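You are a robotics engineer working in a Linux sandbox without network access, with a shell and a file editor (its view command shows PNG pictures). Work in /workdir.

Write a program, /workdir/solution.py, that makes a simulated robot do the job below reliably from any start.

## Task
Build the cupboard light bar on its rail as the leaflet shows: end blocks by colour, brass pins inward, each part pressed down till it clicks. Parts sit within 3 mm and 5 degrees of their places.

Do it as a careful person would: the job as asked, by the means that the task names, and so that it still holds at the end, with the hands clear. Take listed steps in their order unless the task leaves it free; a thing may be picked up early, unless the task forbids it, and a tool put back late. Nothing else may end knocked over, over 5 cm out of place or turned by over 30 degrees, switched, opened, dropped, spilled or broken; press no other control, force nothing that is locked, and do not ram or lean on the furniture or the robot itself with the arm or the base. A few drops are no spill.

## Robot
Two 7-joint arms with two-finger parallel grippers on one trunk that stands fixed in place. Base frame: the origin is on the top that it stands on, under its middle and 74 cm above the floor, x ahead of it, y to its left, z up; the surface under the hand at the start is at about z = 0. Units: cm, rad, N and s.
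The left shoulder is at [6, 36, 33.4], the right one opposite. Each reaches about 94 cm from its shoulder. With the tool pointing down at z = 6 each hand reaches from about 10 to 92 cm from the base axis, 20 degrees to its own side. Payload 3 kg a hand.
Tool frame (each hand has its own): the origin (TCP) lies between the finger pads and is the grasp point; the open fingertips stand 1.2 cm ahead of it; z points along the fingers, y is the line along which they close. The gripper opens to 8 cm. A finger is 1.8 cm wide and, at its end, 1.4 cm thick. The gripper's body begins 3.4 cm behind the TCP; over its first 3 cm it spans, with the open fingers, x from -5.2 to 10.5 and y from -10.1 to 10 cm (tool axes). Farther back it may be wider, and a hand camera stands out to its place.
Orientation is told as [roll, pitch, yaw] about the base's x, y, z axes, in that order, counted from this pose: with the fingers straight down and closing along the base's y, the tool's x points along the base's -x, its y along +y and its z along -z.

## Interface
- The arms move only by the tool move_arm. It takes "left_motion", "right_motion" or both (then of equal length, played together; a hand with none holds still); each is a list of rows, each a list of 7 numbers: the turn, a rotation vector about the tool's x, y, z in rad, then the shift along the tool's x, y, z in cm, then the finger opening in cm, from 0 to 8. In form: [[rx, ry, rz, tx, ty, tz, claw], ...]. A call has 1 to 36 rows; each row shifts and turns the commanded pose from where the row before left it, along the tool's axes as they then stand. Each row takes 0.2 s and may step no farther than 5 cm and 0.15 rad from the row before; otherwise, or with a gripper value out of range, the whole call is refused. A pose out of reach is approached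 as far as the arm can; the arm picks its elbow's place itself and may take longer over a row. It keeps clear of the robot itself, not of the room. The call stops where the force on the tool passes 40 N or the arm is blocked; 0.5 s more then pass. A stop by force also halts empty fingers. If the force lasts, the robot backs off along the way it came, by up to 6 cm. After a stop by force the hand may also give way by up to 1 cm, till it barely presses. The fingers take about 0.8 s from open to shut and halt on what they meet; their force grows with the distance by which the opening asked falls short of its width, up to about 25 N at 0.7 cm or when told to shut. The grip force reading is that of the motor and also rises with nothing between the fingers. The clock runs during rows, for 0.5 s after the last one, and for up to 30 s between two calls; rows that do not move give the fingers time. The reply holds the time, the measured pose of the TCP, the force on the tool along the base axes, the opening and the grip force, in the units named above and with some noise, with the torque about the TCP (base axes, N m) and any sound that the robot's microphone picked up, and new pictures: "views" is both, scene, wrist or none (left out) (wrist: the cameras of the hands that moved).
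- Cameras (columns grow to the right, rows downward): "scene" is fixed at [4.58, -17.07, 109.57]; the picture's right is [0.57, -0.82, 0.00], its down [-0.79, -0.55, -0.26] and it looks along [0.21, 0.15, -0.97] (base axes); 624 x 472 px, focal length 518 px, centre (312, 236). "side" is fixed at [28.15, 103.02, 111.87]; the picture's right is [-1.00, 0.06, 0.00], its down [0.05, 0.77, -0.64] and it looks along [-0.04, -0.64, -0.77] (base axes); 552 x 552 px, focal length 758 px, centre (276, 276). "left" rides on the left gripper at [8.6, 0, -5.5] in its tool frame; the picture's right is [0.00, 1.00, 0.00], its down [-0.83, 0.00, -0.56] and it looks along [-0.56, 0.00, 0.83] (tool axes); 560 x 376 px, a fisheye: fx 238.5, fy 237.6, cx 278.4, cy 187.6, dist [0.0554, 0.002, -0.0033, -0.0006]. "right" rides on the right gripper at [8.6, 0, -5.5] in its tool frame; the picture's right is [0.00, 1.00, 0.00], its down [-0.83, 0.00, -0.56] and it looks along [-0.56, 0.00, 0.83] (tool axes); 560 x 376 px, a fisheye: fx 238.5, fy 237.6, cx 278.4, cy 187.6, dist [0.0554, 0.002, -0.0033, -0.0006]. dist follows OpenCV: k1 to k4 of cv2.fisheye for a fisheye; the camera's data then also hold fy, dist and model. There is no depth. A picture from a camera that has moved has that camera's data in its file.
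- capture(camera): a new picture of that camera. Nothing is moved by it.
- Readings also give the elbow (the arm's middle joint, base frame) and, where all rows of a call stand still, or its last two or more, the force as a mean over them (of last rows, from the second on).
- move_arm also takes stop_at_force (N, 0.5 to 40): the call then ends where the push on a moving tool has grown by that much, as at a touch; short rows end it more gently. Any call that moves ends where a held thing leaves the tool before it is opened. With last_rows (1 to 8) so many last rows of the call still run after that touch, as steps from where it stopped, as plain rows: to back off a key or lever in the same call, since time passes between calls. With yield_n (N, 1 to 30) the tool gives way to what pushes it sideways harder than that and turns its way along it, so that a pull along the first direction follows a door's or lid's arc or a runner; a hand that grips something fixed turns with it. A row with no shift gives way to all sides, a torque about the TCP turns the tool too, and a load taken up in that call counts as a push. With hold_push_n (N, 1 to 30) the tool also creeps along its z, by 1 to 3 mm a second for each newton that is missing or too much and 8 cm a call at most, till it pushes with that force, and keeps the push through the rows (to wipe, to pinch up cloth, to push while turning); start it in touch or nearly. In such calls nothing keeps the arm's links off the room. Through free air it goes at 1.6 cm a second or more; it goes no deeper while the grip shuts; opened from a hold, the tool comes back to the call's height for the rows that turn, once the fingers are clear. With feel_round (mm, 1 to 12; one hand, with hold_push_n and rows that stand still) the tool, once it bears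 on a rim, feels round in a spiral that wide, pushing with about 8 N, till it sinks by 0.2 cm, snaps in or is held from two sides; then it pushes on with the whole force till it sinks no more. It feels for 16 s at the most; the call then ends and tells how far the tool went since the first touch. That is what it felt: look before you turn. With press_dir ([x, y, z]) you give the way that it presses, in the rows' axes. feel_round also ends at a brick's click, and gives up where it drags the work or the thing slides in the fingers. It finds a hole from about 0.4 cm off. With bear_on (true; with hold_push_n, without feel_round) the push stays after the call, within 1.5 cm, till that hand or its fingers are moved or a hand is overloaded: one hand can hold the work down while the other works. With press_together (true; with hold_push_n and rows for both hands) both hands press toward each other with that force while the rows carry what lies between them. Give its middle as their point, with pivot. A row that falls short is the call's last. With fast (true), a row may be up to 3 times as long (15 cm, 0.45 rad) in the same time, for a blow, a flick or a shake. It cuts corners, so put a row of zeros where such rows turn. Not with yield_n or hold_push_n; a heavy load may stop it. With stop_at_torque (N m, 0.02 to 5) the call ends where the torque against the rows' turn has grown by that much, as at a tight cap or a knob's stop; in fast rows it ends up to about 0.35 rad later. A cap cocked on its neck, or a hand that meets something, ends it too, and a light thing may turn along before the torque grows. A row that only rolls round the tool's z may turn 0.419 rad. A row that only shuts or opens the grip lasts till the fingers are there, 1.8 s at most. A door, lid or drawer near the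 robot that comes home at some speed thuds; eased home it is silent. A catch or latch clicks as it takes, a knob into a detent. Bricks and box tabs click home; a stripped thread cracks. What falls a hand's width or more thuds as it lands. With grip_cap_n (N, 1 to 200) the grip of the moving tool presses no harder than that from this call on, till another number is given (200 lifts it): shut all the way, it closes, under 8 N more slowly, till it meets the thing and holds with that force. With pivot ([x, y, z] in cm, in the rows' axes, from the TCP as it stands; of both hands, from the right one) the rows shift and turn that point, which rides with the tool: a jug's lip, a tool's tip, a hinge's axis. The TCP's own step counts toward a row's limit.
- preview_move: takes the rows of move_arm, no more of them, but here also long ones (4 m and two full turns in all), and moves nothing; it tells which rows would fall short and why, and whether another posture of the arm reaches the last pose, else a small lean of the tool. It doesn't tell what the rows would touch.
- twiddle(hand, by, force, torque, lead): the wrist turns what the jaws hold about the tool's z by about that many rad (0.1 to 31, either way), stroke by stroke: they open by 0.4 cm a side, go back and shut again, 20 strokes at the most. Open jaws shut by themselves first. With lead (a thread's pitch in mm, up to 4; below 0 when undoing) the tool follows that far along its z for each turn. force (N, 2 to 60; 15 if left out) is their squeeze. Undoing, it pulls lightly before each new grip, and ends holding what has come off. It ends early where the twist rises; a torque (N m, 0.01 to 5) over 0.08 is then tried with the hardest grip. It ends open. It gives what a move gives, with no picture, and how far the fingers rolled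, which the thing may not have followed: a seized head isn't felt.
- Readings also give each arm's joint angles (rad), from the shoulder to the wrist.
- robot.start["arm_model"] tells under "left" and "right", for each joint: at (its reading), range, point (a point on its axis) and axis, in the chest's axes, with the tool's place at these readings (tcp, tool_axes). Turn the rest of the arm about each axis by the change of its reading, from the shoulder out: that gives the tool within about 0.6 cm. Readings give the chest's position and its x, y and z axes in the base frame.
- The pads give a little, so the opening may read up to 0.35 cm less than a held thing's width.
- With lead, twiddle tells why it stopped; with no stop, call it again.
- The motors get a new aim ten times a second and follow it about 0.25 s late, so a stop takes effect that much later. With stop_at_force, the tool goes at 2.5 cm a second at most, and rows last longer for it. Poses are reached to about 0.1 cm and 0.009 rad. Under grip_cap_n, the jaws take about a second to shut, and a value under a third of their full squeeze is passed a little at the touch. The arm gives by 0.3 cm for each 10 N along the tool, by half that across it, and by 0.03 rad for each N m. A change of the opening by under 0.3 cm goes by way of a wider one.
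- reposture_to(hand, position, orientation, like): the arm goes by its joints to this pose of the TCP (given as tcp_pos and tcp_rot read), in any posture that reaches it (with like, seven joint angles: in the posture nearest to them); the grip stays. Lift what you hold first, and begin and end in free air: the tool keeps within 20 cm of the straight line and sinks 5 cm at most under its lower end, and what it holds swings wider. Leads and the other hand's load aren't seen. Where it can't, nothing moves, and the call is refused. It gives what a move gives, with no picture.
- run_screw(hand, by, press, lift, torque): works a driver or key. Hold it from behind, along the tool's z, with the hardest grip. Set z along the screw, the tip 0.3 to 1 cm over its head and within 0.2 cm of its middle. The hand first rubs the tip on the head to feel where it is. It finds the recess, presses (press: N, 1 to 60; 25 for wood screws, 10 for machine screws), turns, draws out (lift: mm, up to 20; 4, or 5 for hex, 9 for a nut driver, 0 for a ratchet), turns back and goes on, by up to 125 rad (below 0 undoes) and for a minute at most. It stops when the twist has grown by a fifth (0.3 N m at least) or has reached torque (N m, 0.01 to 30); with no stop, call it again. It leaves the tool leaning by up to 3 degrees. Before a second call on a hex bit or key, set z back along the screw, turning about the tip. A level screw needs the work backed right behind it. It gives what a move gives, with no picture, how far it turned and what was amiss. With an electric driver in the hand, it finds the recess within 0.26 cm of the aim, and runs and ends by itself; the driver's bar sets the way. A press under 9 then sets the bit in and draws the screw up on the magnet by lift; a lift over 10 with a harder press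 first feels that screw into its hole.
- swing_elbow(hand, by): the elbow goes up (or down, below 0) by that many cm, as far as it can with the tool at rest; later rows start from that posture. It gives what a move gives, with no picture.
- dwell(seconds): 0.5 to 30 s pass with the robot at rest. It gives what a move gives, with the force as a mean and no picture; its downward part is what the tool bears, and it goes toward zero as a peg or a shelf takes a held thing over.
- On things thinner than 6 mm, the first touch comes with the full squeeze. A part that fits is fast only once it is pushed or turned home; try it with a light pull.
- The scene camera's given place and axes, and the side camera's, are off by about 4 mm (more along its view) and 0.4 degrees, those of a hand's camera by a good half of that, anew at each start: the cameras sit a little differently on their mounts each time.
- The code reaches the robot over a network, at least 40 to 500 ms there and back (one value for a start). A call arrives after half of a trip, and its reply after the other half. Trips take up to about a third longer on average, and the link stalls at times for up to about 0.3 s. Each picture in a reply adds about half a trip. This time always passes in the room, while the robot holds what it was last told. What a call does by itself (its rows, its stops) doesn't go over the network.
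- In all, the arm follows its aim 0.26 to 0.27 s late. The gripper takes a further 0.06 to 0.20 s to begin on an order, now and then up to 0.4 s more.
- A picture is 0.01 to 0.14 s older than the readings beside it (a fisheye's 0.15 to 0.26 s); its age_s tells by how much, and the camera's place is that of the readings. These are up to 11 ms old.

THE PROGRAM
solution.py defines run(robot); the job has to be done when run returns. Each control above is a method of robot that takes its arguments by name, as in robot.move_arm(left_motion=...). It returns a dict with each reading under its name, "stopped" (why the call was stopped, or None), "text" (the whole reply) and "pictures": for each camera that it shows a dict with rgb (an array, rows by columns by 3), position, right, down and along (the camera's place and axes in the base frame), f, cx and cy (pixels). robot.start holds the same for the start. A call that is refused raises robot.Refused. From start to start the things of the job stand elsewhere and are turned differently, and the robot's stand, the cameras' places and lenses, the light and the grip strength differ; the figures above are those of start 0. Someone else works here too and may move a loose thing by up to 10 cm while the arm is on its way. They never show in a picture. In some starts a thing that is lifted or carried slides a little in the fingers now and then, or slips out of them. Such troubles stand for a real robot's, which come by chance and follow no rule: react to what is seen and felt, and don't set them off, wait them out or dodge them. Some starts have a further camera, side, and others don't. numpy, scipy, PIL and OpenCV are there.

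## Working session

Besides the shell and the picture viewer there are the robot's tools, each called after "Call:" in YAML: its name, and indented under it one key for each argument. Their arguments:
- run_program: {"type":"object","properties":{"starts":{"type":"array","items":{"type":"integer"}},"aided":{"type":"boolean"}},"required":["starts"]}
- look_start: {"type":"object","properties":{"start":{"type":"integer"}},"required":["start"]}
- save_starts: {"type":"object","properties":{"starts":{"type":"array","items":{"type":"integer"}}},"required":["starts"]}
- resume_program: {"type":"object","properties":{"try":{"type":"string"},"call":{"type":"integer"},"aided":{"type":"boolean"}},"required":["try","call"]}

Start 0 reads:
time: 0.0
left_tcp_pos: [60.55, 17.39, 26.06]
left_tcp_rot: [0.0, 0.0, 0.0]
left_force: [-0.1, 0.1, 0.3]
left_ft_torque: [0.03, 0.01, 0.04]
left_opening: 8.0
left_finger_force: 0.1
left_joint angles: [0.25, 0.162, 0.084, 2.054, -0.017, 0.925, 0.342]
left_elbow: [18.7, 32.12, 62.99]
right_tcp_pos: [56.03, -24.68, 32.12]
right_tcp_rot: [0.0, 0.0, 0.0]
right_force: [0.4, 0.2, 0.4]
right_ft_torque: [0.02, 0.03, 0.0]
right_opening: 8.01
right_finger_force: 0.0
right_joint angles: [0.119, -0.091, 0.101, 2.206, 0.01, 1.026, 0.213]
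right_elbow: [11.31, -34.56, 65.64]
chest position: [-0.0, -0.01, 33.38]
chest axes: [[1.0, 0.0004, 0.0], [-0.0004, 1.0, 0.0], [0.0, 0.0, 1.0]]
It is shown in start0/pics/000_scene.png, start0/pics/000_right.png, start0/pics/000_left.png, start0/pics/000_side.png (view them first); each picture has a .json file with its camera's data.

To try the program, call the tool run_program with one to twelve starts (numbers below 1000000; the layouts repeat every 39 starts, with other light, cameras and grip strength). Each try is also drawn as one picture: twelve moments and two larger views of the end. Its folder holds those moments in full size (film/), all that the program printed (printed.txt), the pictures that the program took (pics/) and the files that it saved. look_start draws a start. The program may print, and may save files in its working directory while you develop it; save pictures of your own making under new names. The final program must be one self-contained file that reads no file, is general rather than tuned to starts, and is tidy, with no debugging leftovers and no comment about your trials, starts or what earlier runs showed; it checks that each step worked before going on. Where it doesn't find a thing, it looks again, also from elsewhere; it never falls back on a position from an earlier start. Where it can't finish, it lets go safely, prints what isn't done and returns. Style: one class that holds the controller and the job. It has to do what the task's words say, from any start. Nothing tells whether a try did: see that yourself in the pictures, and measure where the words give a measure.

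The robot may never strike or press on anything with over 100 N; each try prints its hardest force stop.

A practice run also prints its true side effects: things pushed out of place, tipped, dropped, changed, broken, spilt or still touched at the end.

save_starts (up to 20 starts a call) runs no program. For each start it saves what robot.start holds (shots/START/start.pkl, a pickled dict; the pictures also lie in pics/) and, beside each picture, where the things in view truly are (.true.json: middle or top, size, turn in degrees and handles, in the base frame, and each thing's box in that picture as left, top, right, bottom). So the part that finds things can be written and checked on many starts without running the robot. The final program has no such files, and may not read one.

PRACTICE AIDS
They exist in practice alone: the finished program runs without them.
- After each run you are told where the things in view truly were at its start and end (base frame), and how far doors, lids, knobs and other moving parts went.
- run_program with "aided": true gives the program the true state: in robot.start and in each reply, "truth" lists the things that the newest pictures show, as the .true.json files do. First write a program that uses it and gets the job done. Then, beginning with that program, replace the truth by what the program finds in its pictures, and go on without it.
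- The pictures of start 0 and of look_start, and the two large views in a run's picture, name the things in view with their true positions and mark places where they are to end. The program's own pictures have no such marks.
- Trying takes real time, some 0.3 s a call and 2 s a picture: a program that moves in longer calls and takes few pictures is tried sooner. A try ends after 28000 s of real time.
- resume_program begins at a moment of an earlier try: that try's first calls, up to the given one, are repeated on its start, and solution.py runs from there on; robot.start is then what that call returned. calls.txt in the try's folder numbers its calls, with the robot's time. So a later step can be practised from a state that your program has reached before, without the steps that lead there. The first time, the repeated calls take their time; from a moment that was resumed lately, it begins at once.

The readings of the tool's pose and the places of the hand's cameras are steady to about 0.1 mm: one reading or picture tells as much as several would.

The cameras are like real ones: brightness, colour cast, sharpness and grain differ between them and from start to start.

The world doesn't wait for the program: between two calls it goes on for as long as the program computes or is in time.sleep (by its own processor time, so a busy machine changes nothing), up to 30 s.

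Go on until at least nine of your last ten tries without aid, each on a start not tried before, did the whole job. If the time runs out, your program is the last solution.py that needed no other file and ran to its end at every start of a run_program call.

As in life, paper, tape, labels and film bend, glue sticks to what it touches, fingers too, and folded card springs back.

```bash
cd /workdir; ls -laR . | head -60; nproc; python3 -c "import numpy, scipy, cv2, PIL; print(numpy.__version__, scipy.__version__, cv2.__version__, PIL.__version__)"; python3 --version
```

```text
.:
total 16
drwxr-xr-x  4 agent agent 4096 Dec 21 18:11 .
drwxr-xr-x 22 root  root  4096 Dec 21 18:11 ..
drwxr-xr-x  2 agent agent 4096 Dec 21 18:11 pics
drwxr-xr-x  3 agent agent 4096 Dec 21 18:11 start0

./pics:
total 8
drwxr-xr-x 2 agent agent 4096 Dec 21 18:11 .
drwxr-xr-x 4 agent agent 4096 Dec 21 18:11 ..

./start0:
total 12
drwxr-xr-x 3 agent agent 4096 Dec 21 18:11 .
drwxr-xr-x 4 agent agent 4096 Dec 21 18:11 ..
drwxr-xr-x 2 agent agent 4096 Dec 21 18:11 pics

./start0/pics:
total 1356
drwxr-xr-x 2 agent agent   4096 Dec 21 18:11 .
drwxr-xr-x 3 agent agent   4096 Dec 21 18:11 ..
-rw-r--r-- 1 agent agent    268 Jan  1  1970 000_left.json
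-rw-r--r-- 1 agent agent 253786 Jan  1  1970 000_left.png
-rw-r--r-- 1 agent agent    268 Jan  1  1970 000_right.json
-rw-r--r-- 1 agent agent 268178 Jan  1  1970 000_right.png
-rw-r--r-- 1 agent agent    196 Jan  1  1970 000_scene.json
-rw-r--r-- 1 agent agent 414898 Jan  1  1970 000_scene.png
-rw-r--r-- 1 agent agent    196 Jan  1  1970 000_side.json
-rw-r--r-- 1 agent agent 418987 Jan  1  1970 000_side.png
2
2.3.5 1.16.1 4.12.0 12.3.0
Python 3.13.15
```

View /workdir/start0/pics/000_scene.png

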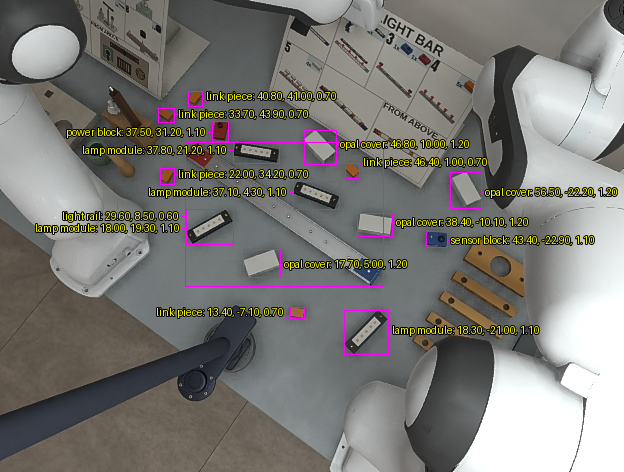

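View /workdir/start0/pics/000_right.png

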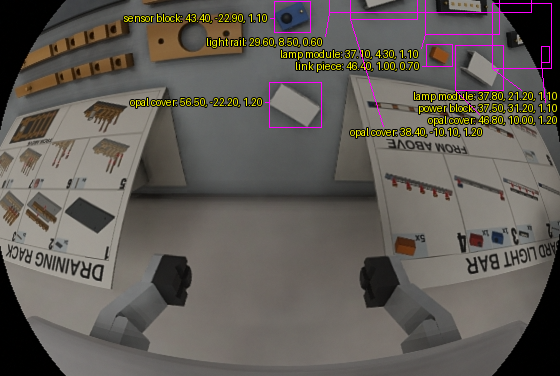

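View /workdir/start0/pics/000_left.png

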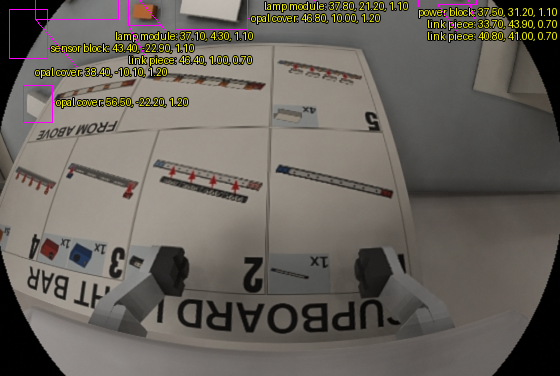

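View /workdir/start0/pics/000_side.png

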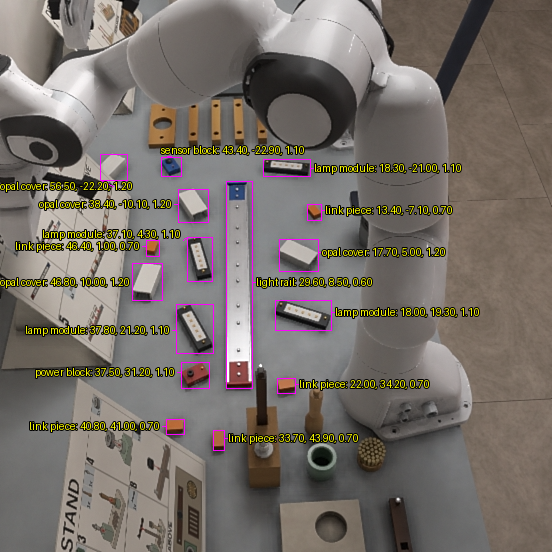

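Call:
save_starts:
  starts: [0,1,2,3,4,5,6,7,8,9,10,11,12,13,14,15,16,17,18,19]

```text
shots/0: start.pkl, pics/000_scene.true.json, pics/000_right.true.json, pics/000_left.true.json, pics/000_side.true.json
shots/1: start.pkl, pics/000_scene.true.json, pics/000_right.true.json, pics/000_left.true.json, pics/000_side.true.json
shots/2: start.pkl, pics/000_scene.true.json, pics/000_right.true.json, pics/000_left.true.json, pics/000_side.true.json
shots/3: start.pkl, pics/000_scene.true.json, pics/000_right.true.json, pics/000_left.true.json, pics/000_side.true.json
shots/4: start.pkl, pics/000_scene.true.json, pics/000_right.true.json, pics/000_left.true.json, pics/000_side.true.json
shots/5: start.pkl, pics/000_scene.true.json, pics/000_right.true.json, pics/000_left.true.json, pics/000_side.true.json
shots/6: start.pkl, pics/000_scene.true.json, pics/000_right.true.json, pics/000_left.true.json, pics/000_side.true.json
shots/7: start.pkl, pics/000_scene.true.json, pics/000_right.true.json, pics/000_left.true.json, pics/000_side.true.json
shots/8: start.pkl, pics/000_scene.true.json, pics/000_right.true.json, pics/000_left.true.json, pics/000_side.true.json
shots/9: start.pkl, pics/000_scene.true.json, pics/000_right.true.json, pics/000_left.true.json, pics/000_side.true.json
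shots/10: start.pkl, pics/000_scene.true.json, pics/000_right.true.json, pics/000_left.true.json, pics/000_side.true.json
shots/11: start.pkl, pics/000_scene.true.json, pics/000_right.true.json, pics/000_left.true.json, pics/000_side.true.json
shots/12: start.pkl, pics/000_scene.true.json, pics/000_right.true.json, pics/000_left.true.json, pics/000_side.true.json
shots/13: start.pkl, pics/000_scene.true.json, pics/000_right.true.json, pics/000_left.true.json, pics/000_side.true.json
shots/14: start.pkl, pics/000_scene.true.json, pics/000_right.true.json, pics/000_left.true.json, pics/000_side.true.json
shots/15: start.pkl, pics/000_scene.true.json, pics/000_right.true.json, pics/000_left.true.json, pics/000_side.true.json
shots/16: start.pkl, pics/000_scene.true.json, pics/000_right.true.json, pics/000_left.true.json, pics/000_side.true.json
shots/17: start.pkl, pics/000_scene.true.json, pics/000_right.true.json, pics/000_left.true.json, pics/000_side.true.json
shots/18: start.pkl, pics/000_scene.true.json, pics/000_right.true.json, pics/000_left.true.json, pics/000_side.true.json
shots/19: start.pkl, pics/000_scene.true.json, pics/000_right.true.json, pics/000_left.true.json, pics/000_side.true.json
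```

```bash
cd /workdir; cat start0/pics/*.json; ls -R shots | head -40
```

```text
{"position": [51.97, 17.41, 31.49], "right": [-0.0012, 1.0, 0.0012], "down": [0.8277, 0.0003, 0.5612], "along": [0.5612, 0.0016, -0.8277], "f": 238.5, "cx": 278.4, "cy": 187.6, "fy": 237.6, "dist": [0.0554, 0.002, -0.0033, -0.0006], "model": "fisheye", "age_s": 0.175}{"position": [47.46, -24.71, 37.5], "right": [-0.0014, 1.0, 0.0013], "down": [0.8274, 0.0004, 0.5616], "along": [0.5616, 0.0018, -0.8274], "f": 238.5, "cx": 278.4, "cy": 187.6, "fy": 237.6, "dist": [0.0554, 0.002, -0.0033, -0.0006], "model": "fisheye", "age_s": 0.237}{"position": [4.58, -17.07, 109.57], "right": [0.5714, -0.8207, 0.0], "down": [-0.7926, -0.5518, -0.2594], "along": [0.2129, 0.1482, -0.9658], "f": 518.1, "cx": 312.0, "cy": 236.0, "age_s": 0.126}{"position": [28.15, 103.02, 111.87], "right": [-0.9981, 0.0615, 0.0], "down": [0.0471, 0.765, -0.6423], "along": [-0.0395, -0.6411, -0.7665], "f": 758.3, "cx": 276.0, "cy": 276.0, "age_s": 0.109}shots:
0
1
10
11
12
13
14
15
16
17
18
19
2
3
4
5
6
7
8
9

shots/0:
pics
start.pkl

shots/0/pics:
000_left.json
000_left.png
000_left.true.json
000_right.json
000_right.png
000_right.true.json
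000_scene.json
000_scene.png
000_scene.true.json
000_side.json
000_side.png
000_side.true.json
```

```bash
cd /workdir; cat shots/0/pics/000_scene.true.json; echo; python3 -c "
import pickle
d=pickle.load(open('shots/0/start.pkl','rb'))
for k,v in d.items():
    if k=='pictures':
        for c,p in v.items(): print(c,{a:(b.shape if hasattr(b,'shape') and b.ndim==3 else b) for a,b in p.items()})
    else: print(k,repr(v))
"
```

```text
{"time_s": 0.0, "things": [{"name": "light rail", "centre": [29.6, 8.5, 0.6], "size": [50.5, 4.4, 1.2], "yaw": -91.0, "tilt": 0, "foot_top_z": [0.0, 1.2], "box": [185, 142, 383, 286]}, {"name": "lamp module", "centre": [37.8, 21.2, 1.1], "size": [9.9, 2.8, 2.1], "yaw": 114.0, "tilt": 0, "foot_top_z": [0.0, 2.1], "box": [233, 142, 279, 163]}, {"name": "lamp module", "centre": [18.0, 19.3, 1.1], "size": [9.9, 2.8, 2.1], "yaw": 155.0, "tilt": 0, "foot_top_z": [0.0, 2.1], "box": [186, 209, 233, 244]}, {"name": "lamp module", "centre": [37.1, 4.3, 1.1], "size": [9.9, 2.8, 2.1], "yaw": -78.0, "tilt": 0, "foot_top_z": [0.0, 2.1], "box": [293, 181, 339, 209]}, {"name": "lamp module", "centre": [18.3, -21.0, 1.1], "size": [9.9, 2.8, 2.1], "yaw": 169.0, "tilt": 0, "foot_top_z": [0.0, 2.1], "box": [344, 310, 388, 354]}, {"name": "power block", "centre": [37.5, 31.2, 1.1], "size": [4.1, 2.8, 2.2], "yaw": -154.0, "tilt": 0, "foot_top_z": [0.0, 2.2], "box": [212, 121, 228, 141]}, {"name": "sensor block", "centre": [43.4, -22.9, 1.1], "size": [4.1, 2.8, 2.1], "yaw": -64.0, "tilt": 0, "foot_top_z": [0.0, 2.1], "box": [426, 231, 447, 247]}, {"name": "link piece", "centre": [22.0, 34.2, 0.7], "size": [2.8, 1.8, 1.4], "yaw": -172.0, "tilt": 0, "foot_top_z": [0.0, 1.4], "box": [160, 168, 174, 184]}, {"name": "link piece", "centre": [33.7, 43.9, 0.7], "size":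 [2.8, 1.8, 1.4], "yaw": 90.0, "tilt": 0, "foot_top_z": [0.0, 1.4], "box": [158, 108, 174, 122]}, {"name": "link piece", "centre": [13.4, -7.1, 0.7], "size": [2.8, 1.8, 1.4], "yaw": 116.0, "tilt": 0, "foot_top_z": [0.0, 1.4], "box": [290, 307, 304, 318]}, {"name": "link piece", "centre": [46.4, 1.0, 0.7], "size": [2.8, 1.8, 1.4], "yaw": 76.0, "tilt": 0, "foot_top_z": [0.0, 1.4], "box": [345, 163, 359, 178]}, {"name": "link piece", "centre": [40.8, 41.0, 0.7], "size": [2.8, 1.8, 1.4], "yaw": 1.0, "tilt": 0, "foot_top_z": [0.0, 1.4], "box": [188, 91, 202, 106]}, {"name": "opal cover", "centre": [17.7, 5.0, 1.2], "size": [6.9, 3.6, 2.3], "yaw": -36.0, "tilt": 0, "foot_top_z": [0.0, 2.3], "box": [243, 249, 280, 277]}, {"name": "opal cover", "centre": [46.8, 10.0, 1.2], "size": [6.9, 3.6, 2.3], "yaw": -104.0, "tilt": 0, "foot_top_z": [0.0, 2.3], "box": [304, 130, 336, 164]}, {"name": "opal cover", "centre": [38.4, -10.1, 1.2], "size": [6.9, 3.6, 2.3], "yaw": 115.0, "tilt": 0, "foot_top_z": [0.0, 2.3], "box": [357, 213, 392, 236]}, {"name": "opal cover", "centre": [56.5, -22.2, 1.2], "size": [6.9, 3.6, 2.3], "yaw": -122.0, "tilt": 0, "foot_top_z": [0.0, 2.3], "box": [450, 172, 481, 208]}]}
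stopped None
text 'time: 0.0\nleft_tcp_pos: [60.55, 17.39, 26.06]\nleft_tcp_rot: [0.0, 0.0, 0.0]\nleft_force: [-0.1, 0.1, 0.3]\nleft_ft_torque: [0.03, 0.01, 0.04]\nleft_opening: 8.0\nleft_finger_force: 0.1\nleft_joint angles: [0.25, 0.162, 0.084, 2.054, -0.017, 0.925, 0.342]\nleft_elbow: [18.7, 32.12, 62.99]\nright_tcp_pos: [56.03, -24.68, 32.12]\nright_tcp_rot: [0.0, 0.0, 0.0]\nright_force: [0.4, 0.2, 0.4]\nright_ft_torque: [0.02, 0.03, 0.0]\nright_opening: 8.01\nright_finger_force: 0.0\nright_joint angles: [0.119, -0.091, 0.101, 2.206, 0.01, 1.026, 0.213]\nright_elbow: [11.31, -34.56, 65.64]\nchest position: [-0.0, -0.01, 33.38]\nchest axes: [[1.0, 0.0004, 0.0], [-0.0004, 1.0, 0.0], [0.0, 0.0, 1.0]]'
time 0.0
left_tcp_pos [60.55, 17.39, 26.06]
left_tcp_rot [0.0, 0.0, 0.0]
left_force [-0.1, 0.1, 0.3]
left_ft_torque [0.03, 0.01, 0.04]
left_opening 8.0
left_finger_force 0.1
left_joint angles [0.25, 0.162, 0.084, 2.054, -0.017, 0.925, 0.342]
left_elbow [18.7, 32.12, 62.99]
right_tcp_pos [56.03, -24.68, 32.12]
right_tcp_rot [0.0, 0.0, 0.0]
right_force [0.4, 0.2, 0.4]
right_ft_torque [0.02, 0.03, 0.0]
right_opening 8.01
right_finger_force 0.0
right_joint angles [0.119, -0.091, 0.101, 2.206, 0.01, 1.026, 0.213]
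right_elbow [11.31, -34.56, 65.64]
chest position [-0.0, -0.01, 33.38]
chest axes [[1.0, 0.0004, 0.0], [-0.0004, 1.0, 0.0], [0.0, 0.0, 1.0]]
scene {'position': array([  4.58, -17.07, 109.57]), 'right': array([ 0.5714, -0.8207,  0.    ]), 'down': array([-0.7926, -0.5518, -0.2594]), 'along': array([ 0.2129,  0.1482, -0.9658]), 'f': 518.1, 'cx': 312.0, 'cy': 236.0, 'age_s': 0.126, 'rgb': (472, 624, 3)}
right {'position': array([ 47.46, -24.71,  37.5 ]), 'right': array([-0.0014,  1.    ,  0.0013]), 'down': array([8.274e-01, 4.000e-04, 5.616e-01]), 'along': array([ 0.5616,  0.0018, -0.8274]), 'f': 238.5, 'cx': 278.4, 'cy': 187.6, 'fy': 237.6, 'dist': array([ 0.0554,  0.002 , -0.0033, -0.0006]), 'model': 'fisheye', 'age_s': 0.237, 'rgb': (376, 560, 3)}
left {'position': array([51.97, 17.41, 31.49]), 'right': array([-0.0012,  1.    ,  0.0012]), 'down': array([8.277e-01, 3.000e-04, 5.612e-01]), 'along': array([ 0.5612,  0.0016, -0.8277]), 'f': 238.5, 'cx': 278.4, 'cy': 187.6, 'fy': 237.6, 'dist': array([ 0.0554,  0.002 , -0.0033, -0.0006]), 'model': 'fisheye', 'age_s': 0.175, 'rgb': (376, 560, 3)}
side {'position': array([ 28.15, 103.02, 111.87]), 'right': array([-0.9981,  0.0615,  0.    ]), 'down': array([ 0.0471,  0.765 , -0.6423]), 'along': array([-0.0395, -0.6411, -0.7665]), 'f': 758.3, 'cx': 276.0, 'cy': 276.0, 'age_s': 0.109, 'rgb': (552, 552, 3)}
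arm_model {'left': {'at': [0.24871, 0.16179, 0.08325, 2.05478, -0.01676, 0.92572, 0.34139], 'range': [[-2.86234, 2.86234], [-1.72788, 1.72788], [-2.86234, 2.86234], [0.10472, 3.03687], [-2.86234, 2.86234], [-0.57596, 3.12414], [-3.64774, 2.07694]], 'point': [[6.0, 36.0, 0.0], [6.0, 36.0, 0.0], [10.93, 34.75, 31.19], [18.63, 32.08, 29.87], [52.26, 20.29, 13.37], [52.26, 20.29, 13.37], [60.56, 17.35, 2.67]], 'axis': [[0.0, 0.0, -1.0], [0.2462, 0.9692, 0.0], [-0.1561, 0.0397, -0.9869], [0.3249, 0.9457, -0.0134], [-0.753, 0.2672, 0.6013], [0.3344, 0.9424, 0.0], [0.0001, 0.0, 1.0]], 'slides': [False, False, False, False, False, False, False], 'tcp': [60.56, 17.35, -7.33], 'tool_axes': [[-1.0, -0.0004, 0.0001], [-0.0004, 1.0, 0.0], [-0.0001, 0.0, -1.0]]}, 'right': {'at': [0.11903, -0.09111, 0.10105, 2.2054, 0.01082, 1.02678, 0.21363], 'range': [[-2.86234, 2.86234], [-1.72788, 1.72788], [-2.86234, 2.86234], [0.10472, 3.03687], [-2.86234, 2.86234], [-0.57596, 3.12414], [-3.64774, 2.07694]], 'point': [[6.0, -36.0, 0.0], [6.0, -36.0, 0.0], [3.14, -36.34, 31.47], [11.16, -34.54, 32.22], [47.42, -26.57, 19.41], [47.42, -26.57, 19.41], [56.02, -24.7, 8.71]], 'axis': [[0.0, 0.0, 1.0], [-0.1187, 0.9929, 0.0], [-0.0904, -0.0108, 0.9958], [-0.2179, 0.9759, -0.0092], [0.8361, 0.1818, -0.5175], [-0.2124, 0.9772, 0.0], [0.0, 0.0, -1.0]], 'slides': [False, False, False, False, False, False, False], 'tcp': [56.02, -24.7, -1.29], 'tool_axes': [[-1.0, -0.0004, 0.0], [-0.0004, 1.0, 0.0], [0.0, 0.0, -1.0]]}}
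```

Call:
save_starts:
  starts: [20,21,22,23,24,25,26,27,28,29,30,31,32,33,34,35,36,37,38]

```text
shots/20: start.pkl, pics/000_scene.true.json, pics/000_right.true.json, pics/000_left.true.json, pics/000_side.true.json
shots/21: start.pkl, pics/000_scene.true.json, pics/000_right.true.json, pics/000_left.true.json, pics/000_side.true.json
shots/22: start.pkl, pics/000_scene.true.json, pics/000_right.true.json, pics/000_left.true.json, pics/000_side.true.json
shots/23: start.pkl, pics/000_scene.true.json, pics/000_right.true.json, pics/000_left.true.json, pics/000_side.true.json
shots/24: start.pkl, pics/000_scene.true.json, pics/000_right.true.json, pics/000_left.true.json, pics/000_side.true.json
shots/25: start.pkl, pics/000_scene.true.json, pics/000_right.true.json, pics/000_left.true.json, pics/000_side.true.json
shots/26: start.pkl, pics/000_scene.true.json, pics/000_right.true.json, pics/000_left.true.json, pics/000_side.true.json
shots/27: start.pkl, pics/000_scene.true.json, pics/000_right.true.json, pics/000_left.true.json, pics/000_side.true.json
shots/28: start.pkl, pics/000_scene.true.json, pics/000_right.true.json, pics/000_left.true.json, pics/000_side.true.json
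shots/29: start.pkl, pics/000_scene.true.json, pics/000_right.true.json, pics/000_left.true.json, pics/000_side.true.json
shots/30: start.pkl, pics/000_scene.true.json, pics/000_right.true.json, pics/000_left.true.json, pics/000_side.true.json
shots/31: start.pkl, pics/000_scene.true.json, pics/000_right.true.json, pics/000_left.true.json, pics/000_side.true.json
shots/32: start.pkl, pics/000_scene.true.json, pics/000_right.true.json, pics/000_left.true.json, pics/000_side.true.json
shots/33: start.pkl, pics/000_scene.true.json, pics/000_right.true.json, pics/000_left.true.json, pics/000_side.true.json
shots/34: start.pkl, pics/000_scene.true.json, pics/000_right.true.json, pics/000_left.true.json, pics/000_side.true.json
shots/35: start.pkl, pics/000_scene.true.json, pics/000_right.true.json, pics/000_left.true.json, pics/000_side.true.json
shots/36: start.pkl, pics/000_scene.true.json, pics/000_right.true.json, pics/000_left.true.json, pics/000_side.true.json
shots/37: start.pkl, pics/000_scene.true.json, pics/000_right.true.json, pics/000_left.true.json, pics/000_side.true.json
shots/38: start.pkl, pics/000_scene.true.json, pics/000_right.true.json, pics/000_left.true.json, pics/000_side.true.json
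```

```bash
cd /workdir; mkdir -p dev; python3 -c "
import pickle,json,glob,numpy as np
from PIL import Image
for s in range(39):
    d=pickle.load(open(f'shots/{s}/start.pkl','rb'))
    th={}
    for f in glob.glob(f'shots/{s}/pics/*.true.json'):
        for t in json.load(open(f))['things']:
            th[(t['name'],tuple(t['centre']))]=t
    from collections import Counter
    c=Counter(k[0] for k in th)
    r=[t for t in th.values() if 'rail' in t['name']]
    print(s,dict(c),[(t['centre'],t['size'],t['yaw']) for t in r], list(d['pictures']), d['left_tcp_pos'],d['right_tcp_pos'], d['chest position'])
ims=[pickle.load(open(f'shots/{s}/start.pkl','rb'))['pictures']['scene']['rgb'] for s in range(39)]
print(set(i.shape for i in ims))
for k in range(0,39,9):
    W=Image.new('RGB',(624*3,472*3))
    for j,i in enumerate(ims[k:k+9]):
        W.paste(Image.fromarray(i),((j%3)*624,(j//3)*472))
    W.save(f'dev/scenes{k}.png')
"
```

```text
0 {'light rail': 1, 'lamp module': 4, 'power block': 1, 'sensor block': 1, 'link piece': 5, 'opal cover': 4} [([29.6, 8.5, 0.6], [50.5, 4.4, 1.2], -91.0)] ['scene', 'right', 'left', 'side'] [60.55, 17.39, 26.06] [56.03, -24.68, 32.12] [-0.0, -0.01, 33.38]
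1 {'light rail': 1, 'lamp module': 4, 'power block': 1, 'sensor block': 1, 'link piece': 5, 'opal cover': 4} [([29.1, 1.0, 0.6], [50.5, 4.4, 1.2], -90.0)] ['scene', 'right', 'left', 'side'] [58.5, 21.73, 31.17] [55.78, -25.92, 24.44] [0.01, -0.0, 33.39]
2 {'light rail': 1, 'lamp module': 4, 'power block': 1, 'sensor block': 1, 'link piece': 5, 'opal cover': 4} [([29.9, 6.3, 0.6], [50.5, 4.4, 1.2], -90.0)] ['scene', 'right', 'left', 'side'] [64.01, 25.38, 24.32] [48.32, -19.28, 31.65] [-0.01, -0.02, 33.41]
3 {'light rail': 1, 'lamp module': 4, 'power block': 1, 'sensor block': 1, 'link piece': 5, 'opal cover': 4} [([28.2, 6.3, 0.6], [50.5, 4.4, 1.2], -91.0)] ['scene', 'right', 'left', 'side'] [50.98, 23.09, 26.1] [48.88, -25.73, 28.62] [0.0, 0.0, 33.4]
4 {'light rail': 1, 'lamp module': 4, 'power block': 1, 'sensor block': 1, 'link piece': 5, 'opal cover': 4} [([28.4, 8.5, 0.6], [50.5, 4.4, 1.2], -91.0)] ['scene', 'right', 'left', 'side'] [48.32, 18.75, 31.72] [51.29, -17.4, 33.26] [0.01, -0.01, 33.41]
5 {'light rail': 1, 'lamp module': 4, 'power block': 1, 'sensor block': 1, 'link piece': 5, 'opal cover': 4} [([28.5, 5.5, 0.6], [50.5, 4.4, 1.2], -90.0)] ['scene', 'right', 'left', 'side'] [52.22, 24.83, 31.61] [53.12, -18.54, 26.94] [0.01, -0.01, 33.39]
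6 {'light rail': 1, 'lamp module': 4, 'power block': 1, 'sensor block': 1, 'link piece': 5, 'opal cover': 4} [([27.7, 53.8, 0.6], [50.5, 4.4, 1.2], -90.0)] ['scene', 'right', 'left', 'side'] [6.83, 77.99, 29.09] [55.77, 10.84, 26.53] [-0.02, -0.0, 33.39]
7 {'light rail': 1, 'lamp module': 4, 'power block': 1, 'sensor block': 1, 'link piece': 5, 'opal cover': 4} [([28.5, 5.5, 0.6], [50.5, 4.4, 1.2], -90.0)] ['scene', 'right', 'left', 'side'] [58.47, 26.61, 27.7] [59.7, -28.06, 26.79] [-0.01, 0.01, 33.41]
8 {'light rail': 1, 'lamp module': 4, 'power block': 1, 'sensor block': 1, 'link piece': 5, 'opal cover': 4} [([28.5, 5.5, 0.6], [50.5, 4.4, 1.2], -90.0)] ['scene', 'right', 'left', 'side'] [50.57, 19.62, 34.05] [50.7, -21.71, 26.92] [0.01, -0.0, 33.4]
9 {'light rail': 1, 'lamp module': 4, 'power block': 1, 'sensor block': 1, 'link piece': 5, 'opal cover': 4} [([29.1, 45.5, 0.6], [50.5, 4.4, 1.2], -88.0)] ['scene', 'right', 'left', 'side'] [44.85, 48.04, 25.54] [48.41, 3.05, 28.21] [0.02, 0.01, 33.41]
10 {'light rail': 1, 'lamp module': 4, 'power block': 1, 'sensor block': 1, 'link piece': 5, 'opal cover': 4} [([28.8, 19.4, 0.6], [50.5, 4.4, 1.2], -88.0)] ['scene', 'right', 'left', 'side'] [55.4, 37.42, 30.33] [61.85, -3.49, 27.56] [-0.02, 0.01, 33.39]
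11 {'light rail': 1, 'lamp module': 4, 'power block': 1, 'sensor block': 1, 'link piece': 5, 'opal cover': 4} [([30.2, 7.9, 0.6], [50.5, 4.4, 1.2], -92.0)] ['scene', 'right', 'left', 'side'] [56.83, 20.28, 26.23] [48.23, -28.4, 27.92] [0.0, -0.01, 33.4]
12 {'light rail': 1, 'lamp module': 4, 'power block': 1, 'sensor block': 1, 'link piece': 5, 'opal cover': 4} [([27.6, 11.8, 0.6], [50.5, 4.4, 1.2], 89.0)] ['scene', 'right', 'left', 'side'] [50.06, 20.6, 29.16] [50.57, -25.25, 32.28] [0.0, -0.01, 33.41]
13 {'light rail': 1, 'lamp module': 4, 'power block': 1, 'sensor block': 1, 'link piece': 5, 'opal cover': 4} [([29.9, 9.3, 0.6], [50.5, 4.4, 1.2], -91.0)] ['scene', 'right', 'left', 'side'] [60.6, 24.39, 27.0] [49.28, -17.51, 29.96] [0.01, -0.0, 33.41]
14 {'light rail': 1, 'lamp module': 4, 'power block': 1, 'sensor block': 1, 'link piece': 5, 'opal cover': 4} [([29.3, 18.5, 0.6], [50.5, 4.4, 1.2], -89.0)] ['scene', 'right', 'left', 'side'] [41.69, 48.81, 26.16] [52.77, 2.95, 31.57] [0.02, -0.02, 33.39]
15 {'light rail': 1, 'lamp module': 4, 'power block': 1, 'sensor block': 1, 'link piece': 5, 'opal cover': 4} [([28.5, 15.5, 0.6], [50.5, 4.4, 1.2], -90.0)] ['scene', 'right', 'left', 'side'] [46.45, 35.37, 30.81] [53.59, -9.37, 25.5] [0.01, -0.01, 33.39]
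16 {'light rail': 1, 'lamp module': 4, 'power block': 1, 'sensor block': 1, 'link piece': 5, 'opal cover': 4} [([20.5, 5.0, 0.6], [50.5, 4.4, 1.2], 88.0)] ['scene', 'right', 'left', 'side'] [64.71, 22.72, 28.56] [56.64, -21.65, 24.89] [0.0, 0.02, 33.4]
17 {'light rail': 1, 'lamp module': 4, 'power block': 1, 'sensor block': 1, 'link piece': 5, 'opal cover': 4} [([28.5, 5.5, 0.6], [50.5, 4.4, 1.2], -90.0)] ['scene', 'right', 'left', 'side'] [55.24, 17.69, 33.49] [53.69, -29.33, 25.39] [-0.01, -0.01, 33.43]
18 {'light rail': 1, 'lamp module': 4, 'power block': 1, 'sensor block': 1, 'link piece': 5, 'opal cover': 4} [([29.3, 7.7, 0.6], [50.5, 4.4, 1.2], -89.0)] ['scene', 'right', 'left', 'side'] [59.01, 20.95, 24.24] [58.76, -31.41, 33.62] [-0.01, -0.0, 33.4]
19 {'light rail': 1, 'lamp module': 4, 'power block': 1, 'sensor block': 1, 'link piece': 5, 'opal cover': 4} [([28.3, 10.1, 0.6], [50.5, 4.4, 1.2], -90.0)] ['scene', 'right', 'left', 'side'] [59.55, 31.02, 23.88] [57.67, -12.79, 34.23] [-0.0, 0.01, 33.41]
20 {'light rail': 1, 'lamp module': 4, 'power block': 1, 'sensor block': 1, 'link piece': 5, 'opal cover': 4} [([30.6, 7.1, 0.6], [50.5, 4.4, 1.2], -90.0)] ['scene', 'right', 'left', 'side'] [52.48, 15.52, 32.74] [48.59, -28.84, 25.38] [0.0, 0.0, 33.4]
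21 {'light rail': 1, 'lamp module': 4, 'power block': 1, 'sensor block': 1, 'link piece': 5, 'opal cover': 4} [([28.5, 5.5, 0.6], [50.5, 4.4, 1.2], -90.0)] ['scene', 'right', 'left', 'side'] [54.71, 24.0, 26.92] [52.61, -33.77, 27.98] [0.01, 0.0, 33.41]
22 {'light rail': 1, 'lamp module': 4, 'power block': 1, 'sensor block': 1, 'link piece': 5, 'opal cover': 4} [([28.5, 5.5, 0.6], [50.5, 4.4, 1.2], -90.0)] ['scene', 'right', 'left', 'side'] [59.45, 27.53, 26.19] [62.68, -28.27, 32.09] [0.0, -0.0, 33.4]
23 {'light rail': 1, 'lamp module': 4, 'power block': 1, 'sensor block': 1, 'link piece': 5, 'opal cover': 4} [([19.6, 20.1, 0.6], [50.5, 4.4, 1.2], -90.0)] ['scene', 'right', 'left', 'side'] [51.57, 43.04, 28.81] [55.47, -7.56, 31.9] [0.01, -0.0, 33.39]
24 {'light rail': 1, 'lamp module': 4, 'power block': 1, 'sensor block': 1, 'link piece': 5, 'opal cover': 4} [([28.5, 5.5, 0.6], [50.5, 4.4, 1.2], -90.0)] ['scene', 'right', 'left', 'side'] [57.96, 27.72, 31.74] [61.27, -21.77, 26.0] [-0.0, -0.01, 33.39]
25 {'light rail': 1, 'lamp module': 4, 'power block': 1, 'sensor block': 1, 'link piece': 5, 'opal cover': 4} [([28.5, 5.5, 0.6], [50.5, 4.4, 1.2], -90.0)] ['scene', 'right', 'left', 'side'] [51.85, 31.28, 23.48] [51.3, -16.1, 33.9] [-0.01, 0.0, 33.39]
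26 {'light rail': 1, 'lamp module': 4, 'power block': 1, 'sensor block': 1, 'link piece': 5, 'opal cover': 4} [([24.2, 11.1, 0.6], [50.5, 4.4, 1.2], -90.0)] ['scene', 'right', 'left', 'side'] [62.75, 26.92, 31.06] [54.21, -14.02, 33.47] [0.0, 0.01, 33.39]
27 {'light rail': 1, 'lamp module': 4, 'power block': 1, 'sensor block': 1, 'link piece': 5, 'opal cover': 4} [([28.5, 10.5, 0.6], [50.5, 4.4, 1.2], -90.0)] ['scene', 'right', 'left', 'side'] [53.55, 39.1, 24.35] [54.87, -11.04, 27.56] [-0.01, -0.02, 33.39]
28 {'light rail': 1, 'lamp module': 4, 'power block': 1, 'sensor block': 1, 'link piece': 5, 'opal cover': 4} [([28.8, 17.4, 0.6], [50.5, 4.4, 1.2], -91.0)] ['scene', 'right', 'left', 'side'] [52.49, 38.47, 28.89] [59.49, -15.42, 33.4] [-0.01, 0.0, 33.38]
29 {'light rail': 1, 'lamp module': 4, 'power block': 1, 'sensor block': 1, 'link piece': 5, 'opal cover': 4} [([28.5, 5.5, 0.6], [50.5, 4.4, 1.2], -90.0)] ['scene', 'right', 'left', 'side'] [48.72, 21.0, 29.52] [59.07, -23.05, 28.87] [-0.01, 0.01, 33.4]
30 {'light rail': 1, 'lamp module': 4, 'power block': 1, 'sensor block': 1, 'link piece': 5, 'opal cover': 4} [([28.5, 15.5, 0.6], [50.5, 4.4, 1.2], -90.0)] ['scene', 'right', 'left', 'side'] [54.04, 36.02, 31.82] [56.78, -17.51, 25.55] [0.0, -0.01, 33.41]
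31 {'light rail': 1, 'lamp module': 4, 'power block': 1, 'sensor block': 1, 'link piece': 5, 'opal cover': 4} [([28.0, 5.9, 0.6], [50.5, 4.4, 1.2], -89.0)] ['scene', 'right', 'left', 'side'] [60.6, 27.95, 33.42] [53.62, -18.58, 27.6] [0.0, 0.01, 33.39]
32 {'light rail': 1, 'lamp module': 4, 'power block': 1, 'sensor block': 1, 'link piece': 5, 'opal cover': 4} [([25.8, -1.7, 0.6], [50.5, 4.4, 1.2], 81.0)] ['scene', 'right', 'left', 'side'] [58.97, 19.86, 32.52] [52.83, -25.21, 32.18] [-0.01, 0.01, 33.39]
33 {'light rail': 1, 'lamp module': 4, 'power block': 1, 'sensor block': 1, 'link piece': 5, 'opal cover': 4} [([28.5, 5.5, 0.6], [50.5, 4.4, 1.2], -90.0)] ['scene', 'right', 'left', 'side'] [59.72, 19.72, 27.62] [57.27, -31.9, 25.66] [0.0, -0.02, 33.41]
34 {'light rail': 1, 'lamp module': 4, 'power block': 1, 'sensor block': 1, 'link piece': 5, 'opal cover': 4} [([28.5, 5.5, 0.6], [50.5, 4.4, 1.2], -90.0)] ['scene', 'right', 'left', 'side'] [54.44, 13.02, 23.49] [47.46, -31.44, 33.59] [-0.01, 0.0, 33.41]
35 {'light rail': 1, 'lamp module': 4, 'power block': 1, 'sensor block': 1, 'link piece': 5, 'opal cover': 4} [([30.3, 46.8, 0.6], [50.5, 4.4, 1.2], -92.0)] ['scene', 'right', 'left', 'side'] [6.83, 77.97, 24.18] [57.22, 3.36, 25.7] [-0.0, 0.0, 33.41]
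36 {'light rail': 1, 'lamp module': 4, 'power block': 1, 'sensor block': 1, 'link piece': 5, 'opal cover': 4} [([28.6, 4.9, 0.6], [50.5, 4.4, 1.2], -91.0)] ['scene', 'right', 'left', 'side'] [52.72, 15.68, 34.06] [64.6, -24.02, 33.45] [0.01, 0.0, 33.39]
37 {'light rail': 1, 'lamp module': 4, 'power block': 1, 'sensor block': 1, 'link piece': 5, 'opal cover': 4} [([28.5, 45.5, 0.6], [50.5, 4.4, 1.2], -90.0)] ['scene', 'right', 'left', 'side'] [44.14, 50.63, 31.77] [48.5, 0.75, 32.01] [-0.02, -0.01, 33.41]
38 {'light rail': 1, 'lamp module': 4, 'power block': 1, 'sensor block': 1, 'link piece': 5, 'opal cover': 4} [([31.0, 7.8, 0.6], [50.5, 4.4, 1.2], -90.0)] ['scene', 'right', 'left', 'side'] [53.94, 16.31, 33.81] [62.29, -31.23, 31.23] [-0.01, 0.0, 33.39]
{(472, 624, 3)}
```

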